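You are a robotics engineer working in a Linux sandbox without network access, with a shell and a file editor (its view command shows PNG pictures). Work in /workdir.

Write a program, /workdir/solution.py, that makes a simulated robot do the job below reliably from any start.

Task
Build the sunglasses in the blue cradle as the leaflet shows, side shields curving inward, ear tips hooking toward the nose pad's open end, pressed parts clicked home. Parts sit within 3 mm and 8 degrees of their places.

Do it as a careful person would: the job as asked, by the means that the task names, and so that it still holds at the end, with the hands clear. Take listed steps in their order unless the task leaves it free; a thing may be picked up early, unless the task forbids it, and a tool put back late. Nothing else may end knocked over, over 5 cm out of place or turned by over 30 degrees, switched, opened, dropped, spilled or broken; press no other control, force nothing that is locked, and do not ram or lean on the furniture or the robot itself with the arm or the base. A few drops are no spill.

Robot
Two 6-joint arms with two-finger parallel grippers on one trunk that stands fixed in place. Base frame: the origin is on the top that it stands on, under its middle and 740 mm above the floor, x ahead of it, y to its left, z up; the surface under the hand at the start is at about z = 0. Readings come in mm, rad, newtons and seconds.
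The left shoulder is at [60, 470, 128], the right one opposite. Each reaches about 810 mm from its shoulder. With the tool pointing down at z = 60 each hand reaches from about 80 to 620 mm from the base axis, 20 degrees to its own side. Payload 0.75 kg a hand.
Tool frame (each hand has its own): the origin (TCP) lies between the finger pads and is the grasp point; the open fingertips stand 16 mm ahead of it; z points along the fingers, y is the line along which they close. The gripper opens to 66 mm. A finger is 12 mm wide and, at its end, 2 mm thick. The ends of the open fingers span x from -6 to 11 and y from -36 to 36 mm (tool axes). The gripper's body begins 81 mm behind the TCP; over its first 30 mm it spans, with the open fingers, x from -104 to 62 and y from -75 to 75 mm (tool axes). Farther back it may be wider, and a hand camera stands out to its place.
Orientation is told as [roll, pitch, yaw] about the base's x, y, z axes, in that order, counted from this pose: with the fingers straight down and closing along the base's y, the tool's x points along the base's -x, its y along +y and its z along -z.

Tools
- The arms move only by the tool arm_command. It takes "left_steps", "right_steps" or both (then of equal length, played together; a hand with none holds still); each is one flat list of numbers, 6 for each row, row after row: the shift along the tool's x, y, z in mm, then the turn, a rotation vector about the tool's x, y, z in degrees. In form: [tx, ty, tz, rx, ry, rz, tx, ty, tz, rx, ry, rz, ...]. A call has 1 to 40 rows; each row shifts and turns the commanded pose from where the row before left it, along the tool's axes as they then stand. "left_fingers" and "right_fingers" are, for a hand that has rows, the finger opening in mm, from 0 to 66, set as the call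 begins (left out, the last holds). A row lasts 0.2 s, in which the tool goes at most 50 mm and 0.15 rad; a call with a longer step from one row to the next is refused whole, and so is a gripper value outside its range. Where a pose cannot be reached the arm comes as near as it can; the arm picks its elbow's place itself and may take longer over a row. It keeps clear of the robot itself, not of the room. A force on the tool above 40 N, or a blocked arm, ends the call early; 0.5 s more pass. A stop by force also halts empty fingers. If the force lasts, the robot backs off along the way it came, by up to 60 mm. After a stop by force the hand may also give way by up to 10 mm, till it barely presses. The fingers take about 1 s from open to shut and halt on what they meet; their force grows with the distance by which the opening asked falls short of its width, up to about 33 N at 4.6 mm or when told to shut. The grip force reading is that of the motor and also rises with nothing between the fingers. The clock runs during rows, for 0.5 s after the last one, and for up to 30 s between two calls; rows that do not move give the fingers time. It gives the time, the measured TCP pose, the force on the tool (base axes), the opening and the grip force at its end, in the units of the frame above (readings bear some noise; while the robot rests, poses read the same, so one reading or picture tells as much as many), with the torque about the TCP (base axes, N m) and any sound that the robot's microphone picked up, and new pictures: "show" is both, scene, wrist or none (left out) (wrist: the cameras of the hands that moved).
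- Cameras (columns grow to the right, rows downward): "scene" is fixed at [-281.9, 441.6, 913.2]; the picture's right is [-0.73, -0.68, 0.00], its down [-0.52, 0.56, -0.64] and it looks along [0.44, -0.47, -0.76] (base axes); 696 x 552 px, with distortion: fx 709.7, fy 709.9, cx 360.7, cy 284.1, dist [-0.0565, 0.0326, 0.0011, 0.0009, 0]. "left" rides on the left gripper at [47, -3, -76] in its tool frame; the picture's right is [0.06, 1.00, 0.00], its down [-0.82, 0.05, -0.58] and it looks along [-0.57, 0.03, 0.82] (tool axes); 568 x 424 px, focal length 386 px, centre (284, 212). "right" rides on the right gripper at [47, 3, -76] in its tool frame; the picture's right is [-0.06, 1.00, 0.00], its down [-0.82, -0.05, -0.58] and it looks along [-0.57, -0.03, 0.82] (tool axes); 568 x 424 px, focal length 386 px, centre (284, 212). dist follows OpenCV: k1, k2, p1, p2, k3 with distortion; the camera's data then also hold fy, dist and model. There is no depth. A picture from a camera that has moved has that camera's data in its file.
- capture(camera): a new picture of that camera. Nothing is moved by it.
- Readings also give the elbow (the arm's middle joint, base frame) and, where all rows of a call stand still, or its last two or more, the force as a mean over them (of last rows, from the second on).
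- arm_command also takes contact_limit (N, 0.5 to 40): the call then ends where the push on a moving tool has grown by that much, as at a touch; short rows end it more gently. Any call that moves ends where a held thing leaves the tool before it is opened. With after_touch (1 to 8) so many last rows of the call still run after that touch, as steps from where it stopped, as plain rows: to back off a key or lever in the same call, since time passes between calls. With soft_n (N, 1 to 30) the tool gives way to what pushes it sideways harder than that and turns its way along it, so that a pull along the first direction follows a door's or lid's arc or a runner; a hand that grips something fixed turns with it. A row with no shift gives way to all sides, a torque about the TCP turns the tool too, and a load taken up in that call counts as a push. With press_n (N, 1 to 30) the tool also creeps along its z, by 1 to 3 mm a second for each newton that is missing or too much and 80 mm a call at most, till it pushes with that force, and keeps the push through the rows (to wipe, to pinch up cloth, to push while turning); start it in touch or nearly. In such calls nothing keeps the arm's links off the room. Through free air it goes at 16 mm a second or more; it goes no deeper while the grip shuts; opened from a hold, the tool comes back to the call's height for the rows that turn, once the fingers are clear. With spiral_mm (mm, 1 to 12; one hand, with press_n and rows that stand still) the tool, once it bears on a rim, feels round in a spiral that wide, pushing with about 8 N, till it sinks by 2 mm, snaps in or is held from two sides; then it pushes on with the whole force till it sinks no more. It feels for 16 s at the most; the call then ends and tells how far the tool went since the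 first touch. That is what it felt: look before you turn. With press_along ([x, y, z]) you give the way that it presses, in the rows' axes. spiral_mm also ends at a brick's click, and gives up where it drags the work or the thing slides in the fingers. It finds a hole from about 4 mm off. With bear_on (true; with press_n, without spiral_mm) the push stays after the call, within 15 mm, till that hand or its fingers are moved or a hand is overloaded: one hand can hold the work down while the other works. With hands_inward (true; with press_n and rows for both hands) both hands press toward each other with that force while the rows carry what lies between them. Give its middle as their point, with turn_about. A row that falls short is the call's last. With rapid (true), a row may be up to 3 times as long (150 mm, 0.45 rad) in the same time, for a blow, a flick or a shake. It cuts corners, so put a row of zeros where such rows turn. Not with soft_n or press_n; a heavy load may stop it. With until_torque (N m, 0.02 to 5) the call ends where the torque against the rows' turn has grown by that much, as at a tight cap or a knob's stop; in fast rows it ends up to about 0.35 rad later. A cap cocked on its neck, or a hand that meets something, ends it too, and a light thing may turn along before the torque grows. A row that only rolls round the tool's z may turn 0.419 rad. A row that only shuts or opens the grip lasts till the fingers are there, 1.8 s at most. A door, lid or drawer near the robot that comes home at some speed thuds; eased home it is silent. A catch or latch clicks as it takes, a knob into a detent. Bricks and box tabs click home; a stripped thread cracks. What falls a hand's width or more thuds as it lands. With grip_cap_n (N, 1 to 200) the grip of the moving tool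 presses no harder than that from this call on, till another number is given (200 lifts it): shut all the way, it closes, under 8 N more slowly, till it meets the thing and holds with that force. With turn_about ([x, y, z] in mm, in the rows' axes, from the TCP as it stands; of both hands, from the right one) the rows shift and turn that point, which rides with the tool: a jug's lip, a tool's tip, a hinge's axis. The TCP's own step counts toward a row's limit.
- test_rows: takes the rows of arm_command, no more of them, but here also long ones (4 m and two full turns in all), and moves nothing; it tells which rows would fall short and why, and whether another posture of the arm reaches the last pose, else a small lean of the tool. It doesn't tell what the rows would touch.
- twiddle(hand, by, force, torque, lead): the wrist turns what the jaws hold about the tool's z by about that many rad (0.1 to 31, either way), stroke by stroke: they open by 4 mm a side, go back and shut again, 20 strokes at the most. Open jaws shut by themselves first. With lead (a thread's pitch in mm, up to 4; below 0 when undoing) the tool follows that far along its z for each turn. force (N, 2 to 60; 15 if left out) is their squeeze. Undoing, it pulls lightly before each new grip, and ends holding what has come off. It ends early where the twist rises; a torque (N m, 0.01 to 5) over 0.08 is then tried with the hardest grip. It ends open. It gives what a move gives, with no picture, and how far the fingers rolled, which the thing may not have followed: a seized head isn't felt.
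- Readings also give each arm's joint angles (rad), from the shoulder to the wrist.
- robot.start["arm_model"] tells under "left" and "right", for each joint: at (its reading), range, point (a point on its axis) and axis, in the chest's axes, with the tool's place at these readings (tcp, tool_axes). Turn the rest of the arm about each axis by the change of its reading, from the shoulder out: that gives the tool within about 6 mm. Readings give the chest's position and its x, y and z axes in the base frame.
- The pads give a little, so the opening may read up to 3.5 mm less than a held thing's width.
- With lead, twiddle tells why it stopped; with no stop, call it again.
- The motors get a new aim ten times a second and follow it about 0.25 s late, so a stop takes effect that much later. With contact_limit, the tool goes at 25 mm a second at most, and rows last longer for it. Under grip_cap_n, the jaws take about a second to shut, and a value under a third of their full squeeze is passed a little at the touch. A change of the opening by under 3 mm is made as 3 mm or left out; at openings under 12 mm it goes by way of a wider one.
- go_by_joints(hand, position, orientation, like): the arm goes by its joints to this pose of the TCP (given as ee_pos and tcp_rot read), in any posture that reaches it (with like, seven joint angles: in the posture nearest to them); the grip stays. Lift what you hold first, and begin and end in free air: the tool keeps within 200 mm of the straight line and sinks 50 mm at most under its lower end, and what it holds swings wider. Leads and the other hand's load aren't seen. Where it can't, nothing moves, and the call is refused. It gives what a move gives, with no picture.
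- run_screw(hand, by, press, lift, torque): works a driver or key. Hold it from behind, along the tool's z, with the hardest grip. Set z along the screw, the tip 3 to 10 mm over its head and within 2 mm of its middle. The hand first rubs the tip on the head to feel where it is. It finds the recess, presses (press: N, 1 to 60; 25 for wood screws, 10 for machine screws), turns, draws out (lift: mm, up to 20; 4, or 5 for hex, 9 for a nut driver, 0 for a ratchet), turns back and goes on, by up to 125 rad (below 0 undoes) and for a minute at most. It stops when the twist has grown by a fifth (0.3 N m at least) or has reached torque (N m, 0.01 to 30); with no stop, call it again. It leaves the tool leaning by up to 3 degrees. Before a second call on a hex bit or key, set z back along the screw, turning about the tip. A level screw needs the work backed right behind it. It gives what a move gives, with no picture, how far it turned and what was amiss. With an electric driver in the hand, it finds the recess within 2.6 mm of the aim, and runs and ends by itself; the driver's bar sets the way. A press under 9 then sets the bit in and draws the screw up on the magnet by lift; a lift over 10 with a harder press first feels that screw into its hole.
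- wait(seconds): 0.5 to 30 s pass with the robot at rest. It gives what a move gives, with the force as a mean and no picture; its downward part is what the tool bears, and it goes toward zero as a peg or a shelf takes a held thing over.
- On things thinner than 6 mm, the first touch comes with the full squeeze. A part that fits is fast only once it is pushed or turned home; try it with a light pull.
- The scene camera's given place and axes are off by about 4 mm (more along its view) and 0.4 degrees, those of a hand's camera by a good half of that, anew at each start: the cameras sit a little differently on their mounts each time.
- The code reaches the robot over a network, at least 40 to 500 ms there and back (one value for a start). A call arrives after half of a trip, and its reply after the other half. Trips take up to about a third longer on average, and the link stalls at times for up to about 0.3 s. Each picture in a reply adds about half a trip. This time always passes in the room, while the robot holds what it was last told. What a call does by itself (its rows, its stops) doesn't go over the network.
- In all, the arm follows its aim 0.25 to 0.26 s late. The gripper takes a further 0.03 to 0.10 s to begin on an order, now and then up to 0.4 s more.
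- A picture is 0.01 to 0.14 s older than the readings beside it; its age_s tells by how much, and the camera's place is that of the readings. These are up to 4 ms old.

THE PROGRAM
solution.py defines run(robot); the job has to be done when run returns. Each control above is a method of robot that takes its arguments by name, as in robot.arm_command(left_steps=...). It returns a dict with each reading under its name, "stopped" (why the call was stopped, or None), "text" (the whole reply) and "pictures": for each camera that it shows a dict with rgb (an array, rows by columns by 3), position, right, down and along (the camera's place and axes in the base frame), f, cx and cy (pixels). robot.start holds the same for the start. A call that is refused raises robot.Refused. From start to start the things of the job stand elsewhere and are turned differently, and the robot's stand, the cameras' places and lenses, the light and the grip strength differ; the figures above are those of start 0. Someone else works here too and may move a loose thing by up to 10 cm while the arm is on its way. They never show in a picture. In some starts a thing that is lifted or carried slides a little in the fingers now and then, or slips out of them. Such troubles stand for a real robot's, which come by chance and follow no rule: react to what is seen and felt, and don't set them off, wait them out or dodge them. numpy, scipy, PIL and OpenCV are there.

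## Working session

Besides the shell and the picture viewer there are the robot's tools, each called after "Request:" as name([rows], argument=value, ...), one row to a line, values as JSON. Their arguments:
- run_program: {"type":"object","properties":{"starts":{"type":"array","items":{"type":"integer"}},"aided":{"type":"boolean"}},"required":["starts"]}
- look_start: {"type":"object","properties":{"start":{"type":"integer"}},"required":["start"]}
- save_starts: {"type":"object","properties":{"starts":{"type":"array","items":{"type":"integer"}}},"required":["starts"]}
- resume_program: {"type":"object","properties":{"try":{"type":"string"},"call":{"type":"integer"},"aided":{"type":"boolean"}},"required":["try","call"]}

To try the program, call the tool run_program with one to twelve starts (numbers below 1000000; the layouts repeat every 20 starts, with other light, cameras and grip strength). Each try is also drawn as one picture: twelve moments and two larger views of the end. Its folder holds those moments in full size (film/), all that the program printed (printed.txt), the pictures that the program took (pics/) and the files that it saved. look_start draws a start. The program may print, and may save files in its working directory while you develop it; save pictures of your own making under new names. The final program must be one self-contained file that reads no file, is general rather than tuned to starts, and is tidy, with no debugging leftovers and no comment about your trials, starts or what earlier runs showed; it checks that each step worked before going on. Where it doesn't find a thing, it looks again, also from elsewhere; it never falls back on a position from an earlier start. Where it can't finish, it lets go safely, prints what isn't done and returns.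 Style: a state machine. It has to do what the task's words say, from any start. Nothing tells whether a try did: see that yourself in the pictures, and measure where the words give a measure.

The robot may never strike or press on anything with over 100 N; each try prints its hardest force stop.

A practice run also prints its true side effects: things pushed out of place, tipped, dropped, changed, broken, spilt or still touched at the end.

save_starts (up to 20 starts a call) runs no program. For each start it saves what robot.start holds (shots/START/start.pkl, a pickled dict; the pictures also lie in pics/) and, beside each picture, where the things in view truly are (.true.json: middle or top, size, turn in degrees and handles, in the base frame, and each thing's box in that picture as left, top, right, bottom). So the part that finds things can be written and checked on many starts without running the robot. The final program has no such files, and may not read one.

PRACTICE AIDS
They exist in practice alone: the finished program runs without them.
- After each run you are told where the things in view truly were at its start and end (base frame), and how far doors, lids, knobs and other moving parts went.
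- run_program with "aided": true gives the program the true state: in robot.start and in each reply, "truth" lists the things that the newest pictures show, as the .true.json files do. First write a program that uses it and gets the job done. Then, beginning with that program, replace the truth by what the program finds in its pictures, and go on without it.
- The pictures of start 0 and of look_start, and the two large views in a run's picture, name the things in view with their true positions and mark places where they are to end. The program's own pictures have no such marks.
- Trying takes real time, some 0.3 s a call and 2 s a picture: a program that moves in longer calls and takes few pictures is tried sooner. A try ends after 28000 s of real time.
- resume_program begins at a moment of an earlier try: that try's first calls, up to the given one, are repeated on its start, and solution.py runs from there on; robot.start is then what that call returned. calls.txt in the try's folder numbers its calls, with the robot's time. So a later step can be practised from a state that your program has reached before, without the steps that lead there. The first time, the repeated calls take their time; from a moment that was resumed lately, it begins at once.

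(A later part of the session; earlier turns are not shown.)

```bash
cd /workdir && cat src/f_job.py
```

```text
# ---------------------------------------------------------------- the state machine

MOST_TROUBLES = 10          # for one part, before the job is given up
FIRM = 31.0                 # N: the press that clicks a part home
FEELERS = [(0, 0), (0.7, 0), (-0.7, 0), (0, 0.6), (0, -0.6), (1.4, 0), (-1.4, 0)]    # mm beside a mouth, in turn


def upright_spread(placed, point, spreads, across=Y):
    """The spread of a part's pose about a point: along two level axes, the second near across, and up."""
    forth = unit(np.cross(across, Z))
    return spread_about(spreads, inverse(placed) @ pose(np.c_[forth, np.cross(Z, forth), Z], point))


class Job:
    """Each state is a method that gives the next state. A Trouble in any of them leads to recover."""

    def __init__(self, robot):
        self.world = World(robot)
        self.part, self.plan, self.gripped = self.world.parts[0], None, None
        self.surveys, self.overview = 0, []

    def run(self):
        state = self.survey
        while state:
            try:
                state = state()
            except Trouble as trouble:
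                print(f'{self.part.name}: {trouble}')
                self.part.troubles += 1
                state = self.recover if self.part.troubles < MOST_TROUBLES + 3 else None
        missing = [part.name for part in self.world.parts if not part.done]
        print('Not done: ' + ', '.join(missing) if missing else 'The sunglasses are built.')

    # -------- finding

    def survey(self):
        """Looks over the table with both hands, from other places each time."""
        world, random = self.world, np.random.default_rng(self.surveys)
        self.surveys, self.overview, world.board_found = self.surveys + 1, [], False
        for views in ([((185, 90), 350, 35), ((185, 270), 350, 35)], [((400, 100), 400, 0), ((170, 60), 260, 12)]):
            for arm in reversed(world.arms):
                if not world.held(arm):
                    arm.grip(66)
                for (x, y), distance, pitch in views:
                    dx, dy, yaw = random.uniform(-1, 1, 3) * (30, 40, 0.4) * (self.surveys > 1)
                    world.travel(arm, looking_at((x + dx, y * arm.side + dy, 0), distance, yaw, pitch * DEG))
                    self.overview.append(self.find_board(arm))
                if views[0][1] > 350:
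                    world.park([arm])
        if sum(picture.shows_board for picture in self.overview) < 4:
            world.board_found = False
            raise Trouble('the board is not seen')
        leaflet = find_leaflet([world.view(picture) for picture in self.overview])
        if leaflet is not None:
            world.furniture[2:] = [(LEAFLET, leaflet)]
        return self.carry if self.holder() else self.find

    def find_board(self, arm):
        """One picture of the survey; the board is sought in all of it if it is not where it was."""
        world, picture = self.world, arm.picture()
        if not arm.seated and not world.held(arm):
            arm.seated = world.calibration.see_fingers(picture)
        if self.surveys > 1 or world.board_found:
            world.take_in(picture)
        if not picture.shows_board and not world.board_found:
            world.calibration.place_board(guess_board(picture, arm.tool() @ world.calibration.mount(arm.side)))
            world.take_in(picture)
        world.board_found |= picture.shows_board
        return picture

    def find(self):
        """Takes a close look at what the survey shows of the parts that are missing."""
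        world = self.world
        for part in world.parts:
            if part.carrier is None:
                points = sightings(part.kind.shape, [world.view(picture) for picture in self.overview])
                any(self.identify(part, point) for point in points[:5])
        if self.part.carrier is None:
            raise Trouble('it is not found')
        return self.choose

    def identify(self, part, point):
        """Finds how a part lies near a point, from as many sides as it takes to be sure."""
        world, shape, pictures, placed = self.world, part.kind.shape, [], None
        part.carrier = None
        arm, tools = world.lookouts(point)
        world.park(other for other in world.arms if other is not arm)
        arm.grip(66)
        for tool in tools[:5]:
            world.travel(arm, tool)
            pictures.append(world.look(arm))
            if len(pictures) > 1:
                views = [world.view(picture) for picture in pictures]
                near = [seen for seen in sightings(shape, views) if size(seen - point) < 35]
                middle = near[0] if near else point
                placed, lead = recognise(shape, middle, world.floors(middle), views)
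                if lead > 0.12 if placed is not None else len(pictures) > 1 + bool(near):
                    break
        if placed is not None:
            part.ride(world.board, placed)
        return placed is not None

    def sight(self, arm, part, spreads, point=None):
        """Takes a picture and finds a part that stands still in it, near where it is thought to be."""
        view, placed = self.world.view(self.world.look(arm), part), part.placed
        point = apply(placed, part.kind.shape.middle) if point is None else point
        return track(part.kind.shape, placed, upright_spread(placed, point, spreads), view)

    # -------- taking

    def choose(self):
        """Turns to the next part of the leaflet and plans how to move it."""
        world = self.world
        waiting = [part for part in world.parts if not part.done]
        if not waiting:
            return self.finish
        part = self.part = waiting[0]
        if part.carrier is None:
            return self.survey
        for twin in waiting[1:]:
            if twin.kind is part.kind and twin.carrier and twin.placed[1, 3] > part.placed[1, 3]:
                (part.carrier, part.local), (twin.carrier, twin.local) = ((twin.carrier, twin.local),
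                                                                          (part.carrier, part.local))
        world.park(world.arms)
        self.plan = world.plan(part, part.placed, world.picks(part, part.placed))
        if not self.plan:
            part.carrier = None
            raise Trouble('there is no way to grip it')
        return self.pick

    def pick(self):
        """Comes down on the part with open fingers, watching it, and grips it."""
        world, part, arm, grasp = self.world, self.part, self.plan.arm, self.plan.grasp
        way, opening = way_in(part.placed @ grasp.hand), world.access(arm, part, part.placed, grasp)[1]

        def hand(height):
            return shift(-height * way) @ part.placed @ grasp.hand

        arm.grip(opening)
        hover = world.headroom(arm, hand(0), opening, world.scene(arm), way=way)
        world.travel(arm, hand(hover + 12))
        arm.reach(hand(hover + 8))
        for height in (hover, 18):
            arm.lower(hand(height), way=way)
            placed = self.sight(arm, part, [2, 2, 0.3, 0.03, 0.03, 0.05])
            if placed is not None:
                part.ride(world.board, placed)
            elif height < hover or in_view(arm, apply(part.placed, grasp.pinch.middle)):
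                part.carrier = None
                raise Trouble('it is not where it was')
        if arm.lower(hand(0), way=way, stride=5) > 2:
            raise Trouble('the fingers met something on the way down')
        arm.grip(0, part.kind.squeeze)
        if not self.grips():
            arm.grip(opening)
            raise Trouble('the fingers did not close on it')
        return self.lift

    def grips(self):
        return -3.5 < self.plan.arm.gap - self.plan.grasp.pinch.width < 1.5

    def holder(self):
        return self.plan.arm if self.plan and self.part.carrier == self.plan.arm.tool else None

    def lift(self):
        """Measures the part in the fingers while its height is known, and lifts it clear."""
        world, part, arm, pinch = self.world, self.part, self.plan.arm, self.plan.grasp.pinch
        part.ride(arm.tool, part.placed)
        part.local = self.gripped = between_pads(part.local, pinch)
        self.watch(self.world.look(arm), [1.5, 0.5, 0.4, 0.03, 0.04, 0.03])
        self.gripped = part.local
        world.calibration.after_contact(0.5)
        self.withdraw(arm)
        if not self.grips() or not self.watch(world.look(arm)):
            raise Trouble('it is not seen in the fingers')
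        return self.carry

    def watch(self, picture, spreads=(0.4, 0.5, 0.8, 0.03, 0.02, 0.03)):
        """Finds the held part in a picture: as it was gripped, or else slid in the fingers."""
        part, arm = self.part, self.plan.arm
        shape, view, tool = part.kind.shape, self.world.view(picture, part), arm.tool()
        guess, fits = tool @ self.gripped, []
        for widths in (spreads, (3, 0.5, 4, 0.04, 0.2, 0.04)):
            placed = track(shape, guess, upright_spread(guess, apply(tool, FINGERTIP), widths, tool[:3, 1]), view)
            fits.append(-1 if placed is None else agreement(shape, placed, [view], 1.5))
            if fits[-1] > max([-1, *(fit + 0.15 for fit in fits[:-1])]):
                part.ride(arm.tool, placed)
                self.gripped = part.local if widths is not spreads else self.gripped
            if fits[-1] > 0.8:
                break
        return max(fits) >= 0

    def withdraw(self, arm):
        """Takes a hand straight up until it is clear of all things."""
        world = self.world
        hand = arm, arm.tool(), arm.gap, world.scene(arm), world.held(arm)
        if world.room(*hand) < CLEAR:
            height = world.headroom(*hand) or 60
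            arm.rise(height, careful=max(height - 25, 8))

    # -------- carrying and fitting

    def carry(self):
        """Takes the held part above where it is to go; plans anew if it sits otherwise than planned."""
        world, part, arm = self.world, self.part, self.plan.arm
        slid = to_twist(part.local @ self.plan.grasp.hand)
        if size(slid[3:]) > 8 * DEG or size(apply(from_twist(slid), FINGERTIP) - FINGERTIP) > 4:
            grasp = Grasp(self.plan.grasp.pinch, inverse(part.local))
            self.plan = world.plan(part, None, [(arm, grasp, 0)]) or self.plan
        hover = world.headroom(arm, self.holding(0), arm.gap, world.scene(arm), world.held(arm)) or 60
        world.travel(arm, self.holding(hover + 15))
        arm.reach(self.holding(hover + 8), part.local[:3, 3])
        return self.set_down if self.plan.symmetry is None else self.insert

    def holding(self, height, aside=(0, 0)):
        """The tool pose that has the held part so far above where it is to go."""
        part, plan = self.part, self.plan
        if plan.symmetry is None:
            return shift(*aside, height) @ plan.target @ inverse(part.local)
        place = self.world.frame() @ part.place
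        if part.mate:
            top = apply(part.mate.placed, (0, 0, place[2, 3] + min(height, part.kind.lead) - part.mate.placed[2, 3]))
            place[:2, 3] = top[:2]
        return place @ shift(*aside, height) @ plan.symmetry @ inverse(part.local)

    def sight_mouth(self):
        """One picture that shows the held part together with what it goes on."""
        world, mate = self.world, self.part.mate
        picture = world.look(self.plan.arm)
        if not self.grips() or not self.watch(picture):
            raise Trouble('it is not seen in the fingers')
        if not picture.shows_board:
            world.board_found = False
            raise Trouble('the frame is not seen')
        if mate:
            seated = world.frame() @ mate.place
            spread = upright_spread(seated, seated[:3, 3], [0.3, 0.3, 0.2, 0.015, 0.015, 0.015])
            placed = track(mate.kind.shape, seated, spread, world.view(picture, mate))
            if placed is None:
                raise Trouble(f'the {mate.name} is not seen')
            mate.ride(world.frame, placed)

    def sink(self, height, aside=(0, 0), **options):
        """Lowers the held part to a height above its place; gives the distance that is left."""
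        return self.plan.arm.lower(self.holding(height, aside), self.part.local[:3, 3], **options)

    def insert(self):
        """Aims the part at its mouth, feels it in, and presses it home if that is done in the grip."""
        part, kind, arm = self.part, self.part.kind, self.plan.arm
        clicks, inside = arm.clicks, max(kind.lead - 6, kind.let_go)
        for aside in FEELERS:
            for above in (18, 6):
                self.sink(kind.lead + above, aside)
                self.sight_mouth()
            self.sink(kind.lead + 1.5, aside, stride=2)
            if self.sink(inside, aside, stride=1.5) < 2.5:
                break
            arm.rise(kind.lead + 22 - (arm.error(self.holding(0)) @ -Z))
            self.world.calibration.after_contact(0.5)
        else:
            raise Trouble('it does not go in')
        if kind.seated_by == 'grip':
            self.sink(-4, aside, stride=2, press=FIRM, within=9)
            if arm.clicks == clicks:
                raise Trouble('it does not click')
        elif self.sink(kind.let_go, aside, stride=4) > 4:
            raise Trouble('it sticks on the way down')
        part.clicked = arm.clicks > clicks
        self.let_go(self.world.frame, self.world.frame() @ part.place)
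        return self.check

    def let_go(self, carrier, placed):
        world, part, arm, pinch = self.world, self.part, self.plan.arm, self.plan.grasp.pinch
        opening = world.access(arm, part, part.placed, Grasp(pinch, inverse(part.local)))[1]
        part.ride(carrier, placed)
        arm.grip(opening or pinch.width + 6)
        world.calibration.after_contact()
        self.withdraw(arm)

    def set_down(self):
        """Puts the part on the mat, from where it can be gripped better."""
        part = self.part
        self.sink(15)
        self.sight_mouth()
        self.sink(bottom(part.kind.shape, self.plan.settled) - bottom(part.kind.shape, self.plan.target) - 0.5, stride=3)
        self.let_go(self.world.board, self.plan.settled)
        part.troubles += 1
        if part.troubles >= MOST_TROUBLES or not self.identify(part, apply(part.placed, part.kind.shape.middle)):
            raise Trouble('it does not lie as it was put down')
        return self.choose

    def check(self):
        """Looks whether the part is in its place, and goes on by what is still to do."""
        world, part = self.world, self.part
        if not part.clicked:
            place = world.frame() @ part.place
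            placed = self.sight(self.plan.arm, part, [1, 1, 1.5, 0.05, 0.05, 0.04])
            away = to_twist(inverse(place) @ placed) if placed is not None else np.full(6, np.inf)
            pressable = part.kind.seated_by == 'fingertips'
            if size(away[:2]) > 2.5 or away[2] > (6 if pressable else 2.5) or size(away[3:]) > (12 if pressable else 7) * DEG:
                self.identify(part, apply(place, part.kind.shape.middle))
                raise Trouble('it is not in its place')
            if pressable:
                return self.press
        part.done = True
        return self.choose

    def press(self):
        """Clicks the part home with the shut fingertips."""
        world, part, arm = self.world, self.part, self.plan.arm
        top, clicks = part.kind.shape.vertices[:, 2].max(), arm.clicks
        yaws = [pose(tool_rotation(yaw)) @ shift(-FINGERTIP) for yaw in np.arange(0, 360, 15) * DEG]

        def hand(turned, height):
            return shift(apply(world.frame() @ part.place, (0, 0, top + height))) @ turned

        turned = min(yaws, key=lambda turned: world.strain(arm, hand(turned, 0))
                     + size(turn_vector(arm.tool()[:3, :3].T @ turned[:3, :3]))
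                     + 20 * (world.room(arm, hand(turned, 0), 0, world.scene(arm, part), enough=3) < 2))
        arm.grip(0)
        hover = world.headroom(arm, hand(turned, 0), 0, world.scene(arm)) or 60
        world.travel(arm, hand(turned, hover + 12))
        arm.reach(hand(turned, hover + 5))
        arm.lower(hand(turned, 14))
        world.look(arm)
        arm.lower(hand(turned, 5), stride=4)
        arm.lower(hand(turned, -5), stride=2, press=FIRM, within=11)
        part.clicked = arm.clicks > clicks
        world.calibration.after_contact()
        self.withdraw(arm)
        if not part.clicked:
            arm.grip(66)
            part.troubles += 1
            if part.troubles >= MOST_TROUBLES:
                raise Trouble('it does not click')
        return self.check

    # -------- trouble, and the end

    def recover(self):
        """Frees the hands, sees whether the part is still held, and picks up the job from there."""
        world, part = self.world, self.part
        if self.holder() and not self.grips():
            part.carrier = None
        for arm in world.arms:
            self.withdraw(arm)
        if part.troubles >= MOST_TROUBLES:
            return self.finish
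        if not world.board_found:
            return self.survey
        return self.carry if self.holder() else self.choose

    def finish(self):
        """Puts down what is still held and takes the hands away."""
        world, part, arm = self.world, self.part, self.holder()
        if arm:
            shape, placed = part.kind.shape, part.placed
            spot = min((spot for _, spot in world.free_spots(part)), key=lambda spot: size(spot - placed[:3, 3]))
            target = shift(*(spot - apply(placed, shape.middle))[:2], spot[2] - bottom(shape, placed)) @ placed
            self.plan = Plan(arm, self.plan.grasp, target, 0)
            world.travel(arm, self.holding(120))
            self.sink(0)
            self.let_go(world.board, target)
        world.park(world.arms)


def in_view(arm, point):
    """Whether a point is well inside the picture of a hand's camera."""
    return angle(apply(inverse(arm.tool() @ MOUNTS[arm.side]), point), Z) < 24 * DEG


def between_pads(local, pinch):
    """A part's pose in the tool once the fingers have squared and centred it."""
    axis, middle = local[:3, :3] @ pinch.axis, apply(local, pinch.middle)
    squared = turned_about(middle, turn_vector(turn_between(axis, np.sign(axis[1]) * Y))) @ local
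    return shift(0, -middle[1], 0) @ squared


def run(robot):
    Job(robot).run()
```

```bash
cd /workdir && cat src/b_vision.py
```

```text
# ---------------------------------------------------------------- pictures and edges

def cast(scene, rays):
    """What each camera ray meets first in a list of (shape, pose in the camera):
    its depth, the index in the list, the material and the surface normal."""
    depth, normal = np.full(len(rays), 1e4), np.zeros((len(rays), 3))
    body, material = np.full(len(rays), -1), np.full(len(rays), -1)
    directions = rays / np.linalg.norm(rays, axis=1, keepdims=True)
    for index, (shape, placed) in enumerate(scene):
        origin, local = inverse(placed)[:3, 3], rays @ placed[:3, :3]
        centres = apply(placed, shape.centres)
        near = (directions @ centres.T) ** 2 >= (centres ** 2).sum(1) - shape.radii ** 2
        for solid in np.nonzero(near.any(0))[0]:
            chosen, planes = np.nonzero(near[:, solid])[0], shape.planes[solid]
            slope = local[chosen] @ planes[:, :3].T
            slope[np.abs(slope) < 1e-12] = 1e-12
            reach = -(planes[:, :3] @ origin + planes[:, 3]) / slope
            entries = np.where(slope < 0, reach, -1e9)
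            enter, leave = entries.max(1), np.where(slope > 0, reach, 1e9).min(1)
            hit = (enter <= leave) & (enter > 0) & (enter < depth[chosen])
            met = chosen[hit]
            depth[met], body[met], material[met] = enter[hit], index, shape.materials[solid]
            normal[met] = planes[entries[hit].argmax(1), :3] @ placed[:3, :3].T
    return depth, body, material, normal


@dataclass
class Edges:
    """Visible edge samples of a shape: points in its frame, their normals in the picture,
    and the materials to either side."""
    points: np.ndarray
    normals: np.ndarray
    materials: np.ndarray

    def where(self, chosen):
        return Edges(self.points[chosen], self.normals[chosen], self.materials[chosen])

    @property
    def outline(self):
        return self.materials[:, 0] != self.materials[:, 1]


class Picture:
    """A hand camera's picture, with the readings of that hand."""

    def __init__(self, data, side, reading, gap):
        self.rgb = np.asarray(data['rgb'])[..., :3]
        self.smooth = cv2.GaussianBlur(np.sqrt(self.rgb.astype(np.float32)), (0, 0), 0.7)
        self.height, self.width = self.rgb.shape[:2]
        self.focal, self.centre = data['f'], np.array([data['cx'], data['cy']]) - 0.5
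        self.side, self.reading, self.gap = side, reading, gap
        self.camera, self.shows_board = None, False         # the camera's pose on the board

    def project(self, points):
        return points[:, :2] / np.maximum(points[:, 2:], 1) * self.focal + self.centre

    def rays(self, pixels):
        return np.c_[(np.asarray(pixels) - self.centre) / self.focal, np.ones(len(pixels))]

    def contains(self, pixels, border=4):
        return ((pixels > border) & (pixels < (self.width - 1 - border, self.height - 1 - border))).all(1)

    def edges(self, scene, index):
        shape, placed = scene[index]
        points = apply(placed, shape.points)
        pixels = self.project(points)
        along = self.project(points + 0.1 * shape.tangents @ placed[:3, :3].T) - pixels
        length = np.linalg.norm(along, axis=1)
        seen = (points[:, 2] > 15) & self.contains(pixels) & (length * points[:, 2] > 0.025 * self.focal)
        own, depth, pixels = shape.points[seen], points[seen, 2], pixels[seen]
        normals = along[seen] @ [[0, 1], [-1, 0]] / length[seen, None]
        probes = np.vstack([pixels + offset * normals for offset in (-0.3, 0.3, -2, 2)])
        met, body, material, facing = (a.reshape(4, len(own), *a.shape[1:]) for a in cast(scene, self.rays(probes)))
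        visible = ((np.abs(met[:2] - depth) < 1.2) & (body[:2] == index)).any(0) & (met[:2].min(0) > depth - 1.2)
        marked = (material[0] != material[1]) | ((facing[0] * facing[1]).sum(1) < 0.8) | (np.abs(met[0] - met[1]) > 3)
        clean = (material[:2] == material[2:]).all(0)
        return Edges(own, normals, material[:2].T).where(visible & marked & clean)

    def contrasts(self, edges):
        """The direction in colour of the step across each edge; zero where that is not known."""
        step = np.sqrt(PALETTE[edges.materials[:, 1]]) - np.sqrt(PALETTE[edges.materials[:, 0]])
        length = np.linalg.norm(step, axis=1, keepdims=True)
        known = (length > 1.5) & (edges.materials >= 0).all(1, keepdims=True)
        return known * step / np.maximum(length, 1e-6)

    def match(self, edges, placed, radius):
        """How far along its normal the picture shows each edge, and how clearly (0 to 1)."""
        count = len(edges.points)
        if not count:
            return np.zeros(0), np.zeros(0)
        pixels, normals = self.project(apply(placed, edges.points)), edges.normals
        steps = np.arange(-radius - 1, radius + 1.01, 0.5)
        profile = 0
        for aside in (-1, 0, 1):
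            grid = (pixels + aside * normals @ [[0, 1], [-1, 0]])[:, None] + steps[:, None] * normals[:, None]
            profile = profile + cv2.remap(self.smooth, grid.astype(np.float32), None, cv2.INTER_LINEAR,
                                          borderMode=cv2.BORDER_REPLICATE) / 3
        slope, steps = profile[:, 2:] - profile[:, :-2], steps[1:-1]
        strength, contrast = np.linalg.norm(slope, axis=2), self.contrasts(edges)
        agrees = ((slope * contrast[:, None]).sum(2) > 0.3 * strength) | ~contrast.any(1)[:, None]
        peak = np.pad((strength[:, 1:-1] >= strength[:, :-2]) & (strength[:, 1:-1] > strength[:, 2:]), ((0, 0), (1, 1)))
        merit = peak * agrees * np.sqrt(strength) * np.exp(-0.5 * (steps / (0.8 * radius)) ** 2)
        rows, best = np.arange(count), np.clip(merit.argmax(1), 1, len(steps) - 2)
        before, top, after = (strength[rows, best + k] for k in (-1, 0, 1))
        fine = np.clip(0.5 * (before - after) / np.minimum(before - 2 * top + after, -1e-6), -0.5, 0.5)
        return steps[best] + 0.5 * fine, (merit[rows, best] > 0) * np.clip((top - 0.08) / 0.6, 0, 1)

    def equations(self, edges, placed, radius, samples=50):
        """Normal equations for the twist, in the shape's own frame, that lays its edges on the picture's.
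        Neighbouring samples err alike, so all together count as no more than so many samples."""
        if radius > 3:
            edges = edges.where(edges.outline)
        offsets, clarity = self.match(edges, placed, radius)
        points = apply(placed, edges.points)
        gradient = np.c_[edges.normals, -(edges.normals * points[:, :2]).sum(1) / points[:, 2]]
        gradient = (gradient * self.focal / points[:, 2:]) @ placed[:3, :3]
        jacobian = np.c_[gradient, np.cross(edges.points, gradient)]
        weight = clarity ** 2 / (1 + (3 * offsets / radius) ** 2) * np.where(edges.outline, 1, 0.4)
        weight *= min(1, samples / max(weight.sum(), 1)) / (0.25 * radius) ** 2
        return jacobian.T @ (weight[:, None] * jacobian), jacobian.T @ (weight * offsets)

    def agreement(self, edges, placed, within=1.0):
        """For each edge sample, whether the picture shows it in its place."""
        offsets, clarity = self.match(edges, placed, 2)
        return (np.abs(offsets) < within) & (clarity > 0.1)

    def best_offset(self, edges, placed, reach, turns=(0,), scales=(1,)):
        """Searches the picture for an outline; gives the pixels where its samples fit best."""
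        contrast = self.contrasts(edges).astype(np.float32)
        pixels = self.project(apply(placed, edges.points))
        slack, half = 20, int(reach) // 2
        border = 2 * (half + slack) + 2
        blurred = cv2.GaussianBlur(self.smooth, (0, 0), 2.0)
        dx, dy = (np.pad(cv2.Sobel(blurred, cv2.CV_32F, *order) / 8, ((border, border), (border, border), (0, 0)))
                  [::2, ::2] for order in ((1, 0), (0, 1)))
        useful = np.nonzero(contrast.any(1))[0]
        useful = useful[np.unique(np.round(pixels[useful] / 5), axis=0, return_index=True)[1]]
        if len(useful) < 6:
            return pixels
        maps = []
        for k in useful:
            u, v = np.round((pixels[k] + border) / 2).astype(int)
            window = np.s_[v - half - slack:v + half + slack + 1, u - half - slack:u + half + slack + 1]
            maps.append(np.clip((dx[window] * edges.normals[k, 0] + dy[window] * edges.normals[k, 1]) @ contrast[k],
                                -0.15, 0.35))
        middle, best = pixels[useful].mean(0), (-np.inf, pixels)
        for rotation, scale in itertools.product(turns, scales):
            moved = (pixels - middle) @ turn(rotation * Z)[:2, :2].T * scale + middle
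            starts = np.clip(np.round((moved - pixels)[useful] / 2).astype(int), -slack, slack) + slack
            total = sum(m[v:v + 2 * half + 1, u:u + 2 * half + 1] for m, (u, v) in zip(maps, starts))
            if total.max() > best[0]:
                row, column = np.unravel_index(total.argmax(), total.shape)
                best = total.max(), moved + 2 * (np.array([column, row]) - half)
        return best[1]

    def point_equations(self, own, placed, pixels, spread):
        """Normal equations for the twist that brings a shape's points to the given pixels."""
        points = apply(placed, own)
        matrix, vector = np.zeros((6, 6)), np.zeros(6)
        for axis in (0, 1):
            gradient = np.c_[np.tile(np.eye(2)[axis], (len(own), 1)), -points[:, axis] / points[:, 2]]
            gradient = (gradient * self.focal / points[:, 2:]) @ placed[:3, :3]
            jacobian = np.c_[gradient, np.cross(own, gradient)]
            matrix += jacobian.T @ jacobian
            vector += jacobian.T @ (pixels - self.project(points))[:, axis]
        return matrix / (len(own) * spread ** 2), vector / (len(own) * spread ** 2)

    def silhouette(self, scene, scale=1.0, corner=(0, 0), extent=None):
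        """The pixels that a scene covers, in a window of the picture drawn at a scale."""
        width, height = extent or (self.width, self.height)
        mask = np.zeros((height, width), np.uint8)
        for shape, placed in scene:
            for corners in shape.corners:
                points = apply(placed, corners)
                front, behind = points[points[:, 2] >= 5], points[points[:, 2] < 5]
                if len(front):
                    cuts = [a + (b - a) * (a[2] - 5) / (a[2] - b[2]) for a in front for b in behind]
                    pixels = (self.project(np.vstack([front, *cuts])) - corner + 0.5) * scale - 0.5
                    hull = cv2.convexHull(np.round(pixels * 8).astype(np.int32))
                    cv2.fillConvexPoly(mask, hull, 1, shift=3)
        return mask > 0


def seen_from(camera, scene):
    view = inverse(camera)
    return [(shape, view @ placed) for shape, placed in scene]


# ---------------------------------------------------------------- calibration

class Calibration:
    """A Kalman filter over what the readings do not tell: for each arm the zeros of its joints,
    the seat of its camera and the play that is left, and the places of board and frame."""
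    JOINTS, SEAT, PLAY = ({1: slice(k, k + 6), -1: slice(k + 18, k + 24)} for k in (0, 6, 12))
    BOARD, FRAME = slice(36, 42), slice(42, 48)
    PLAY_SPREAD = np.array([0.4, 0.4, 0.4, 0.004, 0.004, 0.003])
    BOARD_SPREAD = np.array([50, 50, 0.2, 1e-4, 1e-4, 0.2])

    def __init__(self):
        arm = np.r_[0.025, 0.02, 0.02, 0.05, 0.04, 0.04, 1.5, 1.5, 2.2, [0.005] * 3, self.PLAY_SPREAD]
        spread = np.r_[arm, arm, self.BOARD_SPREAD, 0.3, 0.3, 0.05, 1e-4, 1e-4, 0.005]
        self.state, self.covariance = np.zeros(48), np.diag(spread ** 2)
        self.origin = np.eye(4)
        self.posture = {}

    def tool(self, side, reading, state=None):
        """Where the tool truly is at a reading."""
        state = self.state if state is None else state
        return forward(side, backward(side, reading) + state[self.JOINTS[side]]) @ from_twist(state[self.PLAY[side]])

    def joints(self, side, tool):
        """The joint readings at which the tool truly has this pose."""
        return backward(side, tool @ inverse(from_twist(self.state[self.PLAY[side]]))) - self.state[self.JOINTS[side]]

    def mount(self, side, state=None):
        return MOUNTS[side] @ from_twist((self.state if state is None else state)[self.SEAT[side]])

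    def board(self, state=None):
        return self.origin @ from_twist((self.state if state is None else state)[self.BOARD])

    def frame(self, state=None):
        return self.board(state) @ from_twist((self.state if state is None else state)[self.FRAME])

    def loosen(self, block, spread):
        self.covariance[block, block] += np.diag(np.square(spread))

    def after_contact(self, slide=1.0):
        """A push may have shifted the board on the table and the frame in its cradle."""
        self.loosen(self.BOARD, [slide, slide, 0, 0, 0, slide / 200])
        self.loosen(self.FRAME, [0.3, 0.3, 0, 0, 0, 0.004])

    def moved(self, side, reading):
        """The play found in one posture says less about another, the more the two differ."""
        joints, block = backward(side, reading), self.PLAY[side]
        kept = 0.9 * np.exp(-size(joints - self.posture.get(side, joints)) / 0.5)
        self.posture[side] = joints
        self.state[block] *= kept
        self.covariance[block] *= kept
        self.covariance[:, block] *= kept
        self.loosen(block, self.PLAY_SPREAD * np.sqrt(1 - kept ** 2))

    def in_camera(self, picture, state):
        """The poses of board, frame and tool in a picture's camera."""
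        hand = inverse(self.mount(picture.side, state))
        view = hand @ inverse(self.tool(picture.side, picture.reading, state))
        return dict(board=view @ self.board(state), frame=view @ self.frame(state), hand=hand)

    def jacobians(self, picture, state):
        at = self.in_camera(picture, state)
        result = {name: np.zeros((6, 48)) for name in at}
        for k in np.r_[self.JOINTS[picture.side], self.SEAT[picture.side], self.PLAY[picture.side], 36:48]:
            nudged = self.in_camera(picture, state + 1e-4 * np.eye(48)[k])
            for name in at:
                result[name][:, k] = to_twist(inverse(at[name]) @ nudged[name]) / 1e-4
        return result

    def solve(self, state, jacobians, equations):
        """One Gauss-Newton step from state, for equations given as (carrier, matrix, vector)."""
        information = np.linalg.inv(self.covariance)
        vector = information @ (self.state - state)
        for name, matrix, part in equations:
            information = information + jacobians[name].T @ matrix @ jacobians[name]
            vector = vector + jacobians[name].T @ part
        covariance = np.linalg.inv(information)
        return state + covariance @ vector, (covariance + covariance.T) / 2

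    def see_fingers(self, picture):
        """Finds the camera's seat from the outline of the open fingers."""
        state = self.state
        jacobians = self.jacobians(picture, state)
        for radius in (0, 6, 4, 3, 2, 2):
            hand = self.in_camera(picture, state)['hand']
            scene = fingers_at(hand, picture.gap)
            found = [picture.edges(scene, k) for k in (0, 1)]
            edges = Edges(np.vstack([e.points + [0, s * picture.gap / 2, 0] for e, s in zip(found, (-1, 1))]),
                          np.vstack([e.normals for e in found]), np.vstack([e.materials for e in found]))
            edges = edges.where(edges.outline)
            edges.materials[edges.materials < 0] = MATERIALS.index('mat')
            if radius:
                equations = picture.equations(edges, hand, radius, 20)
            else:
                pixels = picture.best_offset(edges, hand, 24, scales=(0.96, 0.98, 1, 1.02, 1.04))
                equations = picture.point_equations(edges.points, hand, pixels, 1.0)
            state, covariance = self.solve(state, jacobians, [('hand', *equations)])
        fits = picture.agreement(edges, self.in_camera(picture, state)['hand']).mean() > 0.7
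        if fits:
            self.state, self.covariance = state, covariance
        return fits

    def fit_board(self, picture, standing, held, search):
        """Fits the edges of board and frame, first searching so many pixels around. Gives the share
        of their outline that then agrees, its number of samples, the state and the covariance."""
        state, names = self.state, ('board', 'frame')
        for radius in ((0, 8, 6, 4, 3, 2, 2) if search else (5, 3, 2, 2)):
            at = self.in_camera(picture, state)
            if radius not in (2, 4, 6):
                scene = [(BOARD, at['board']), (FRAME, at['frame']), *fingers_at(at['hand'], picture.gap),
                         *seen_from(inverse(at['board']), standing), *seen_from(inverse(at['hand']), held)]
                edges = {name: picture.edges(scene, k) for k, name in enumerate(names)}
                jacobians = self.jacobians(picture, state)
                if sum(e.outline.sum() for e in edges.values()) < 20:
                    return 0.0, 0, self.state, self.covariance
            if radius:
                equations = [(name, *picture.equations(edges[name], at[name], radius)) for name in names]
            else:
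                both = Edges(*(np.vstack([getattr(e, field) for e in edges.values()])
                               for field in ('points', 'normals', 'materials')))
                pixels = picture.best_offset(both, at['board'], search, np.arange(-4, 5, 2) * DEG * search / 50,
                                             1 + np.array([-0.04, 0, 0.04]) * search / 50)
                equations = [('board', *picture.point_equations(both.points, at['board'], pixels, 1.0))]
            state, covariance = self.solve(state, jacobians, equations)
        at = self.in_camera(picture, state)
        agreed = np.hstack([picture.agreement(e.where(e.outline), at[name]) for name, e in edges.items()])
        return agreed.mean(), len(agreed), state, covariance

    def see_board(self, picture, standing, held):
        """Takes a picture into the filter, given what stands around (poses on the board) and what the
        hand holds (poses in the tool). Searches wider, and lets the board have slid, only where it must."""
        self.moved(picture.side, picture.reading)
        before, best = self.covariance, (0.55, None)
        for search, slide, doubt in ((0, 0, 0), (24, 0, 0.05), (50, 6, 0.12)):
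            self.covariance = before.copy()
            self.loosen(self.BOARD, [slide, slide, 0, 0, 0, slide / 200])
            share, count, *estimate = self.fit_board(picture, standing, held, search)
            if share - doubt > best[0]:
                best = share - doubt, estimate
            if not count or best[0] > 0.75:
                break
        self.state, self.covariance = best[1] or (self.state, before)
        picture.shows_board = best[1] is not None
        picture.camera = inverse(self.in_camera(picture, self.state)['board'])

    def place_board(self, placed):
        """Forgets where the board was and starts from a guess."""
        self.origin, self.state[self.BOARD] = placed, 0
        self.covariance[self.BOARD], self.covariance[:, self.BOARD] = 0, 0
        self.loosen(self.BOARD, self.BOARD_SPREAD)
```

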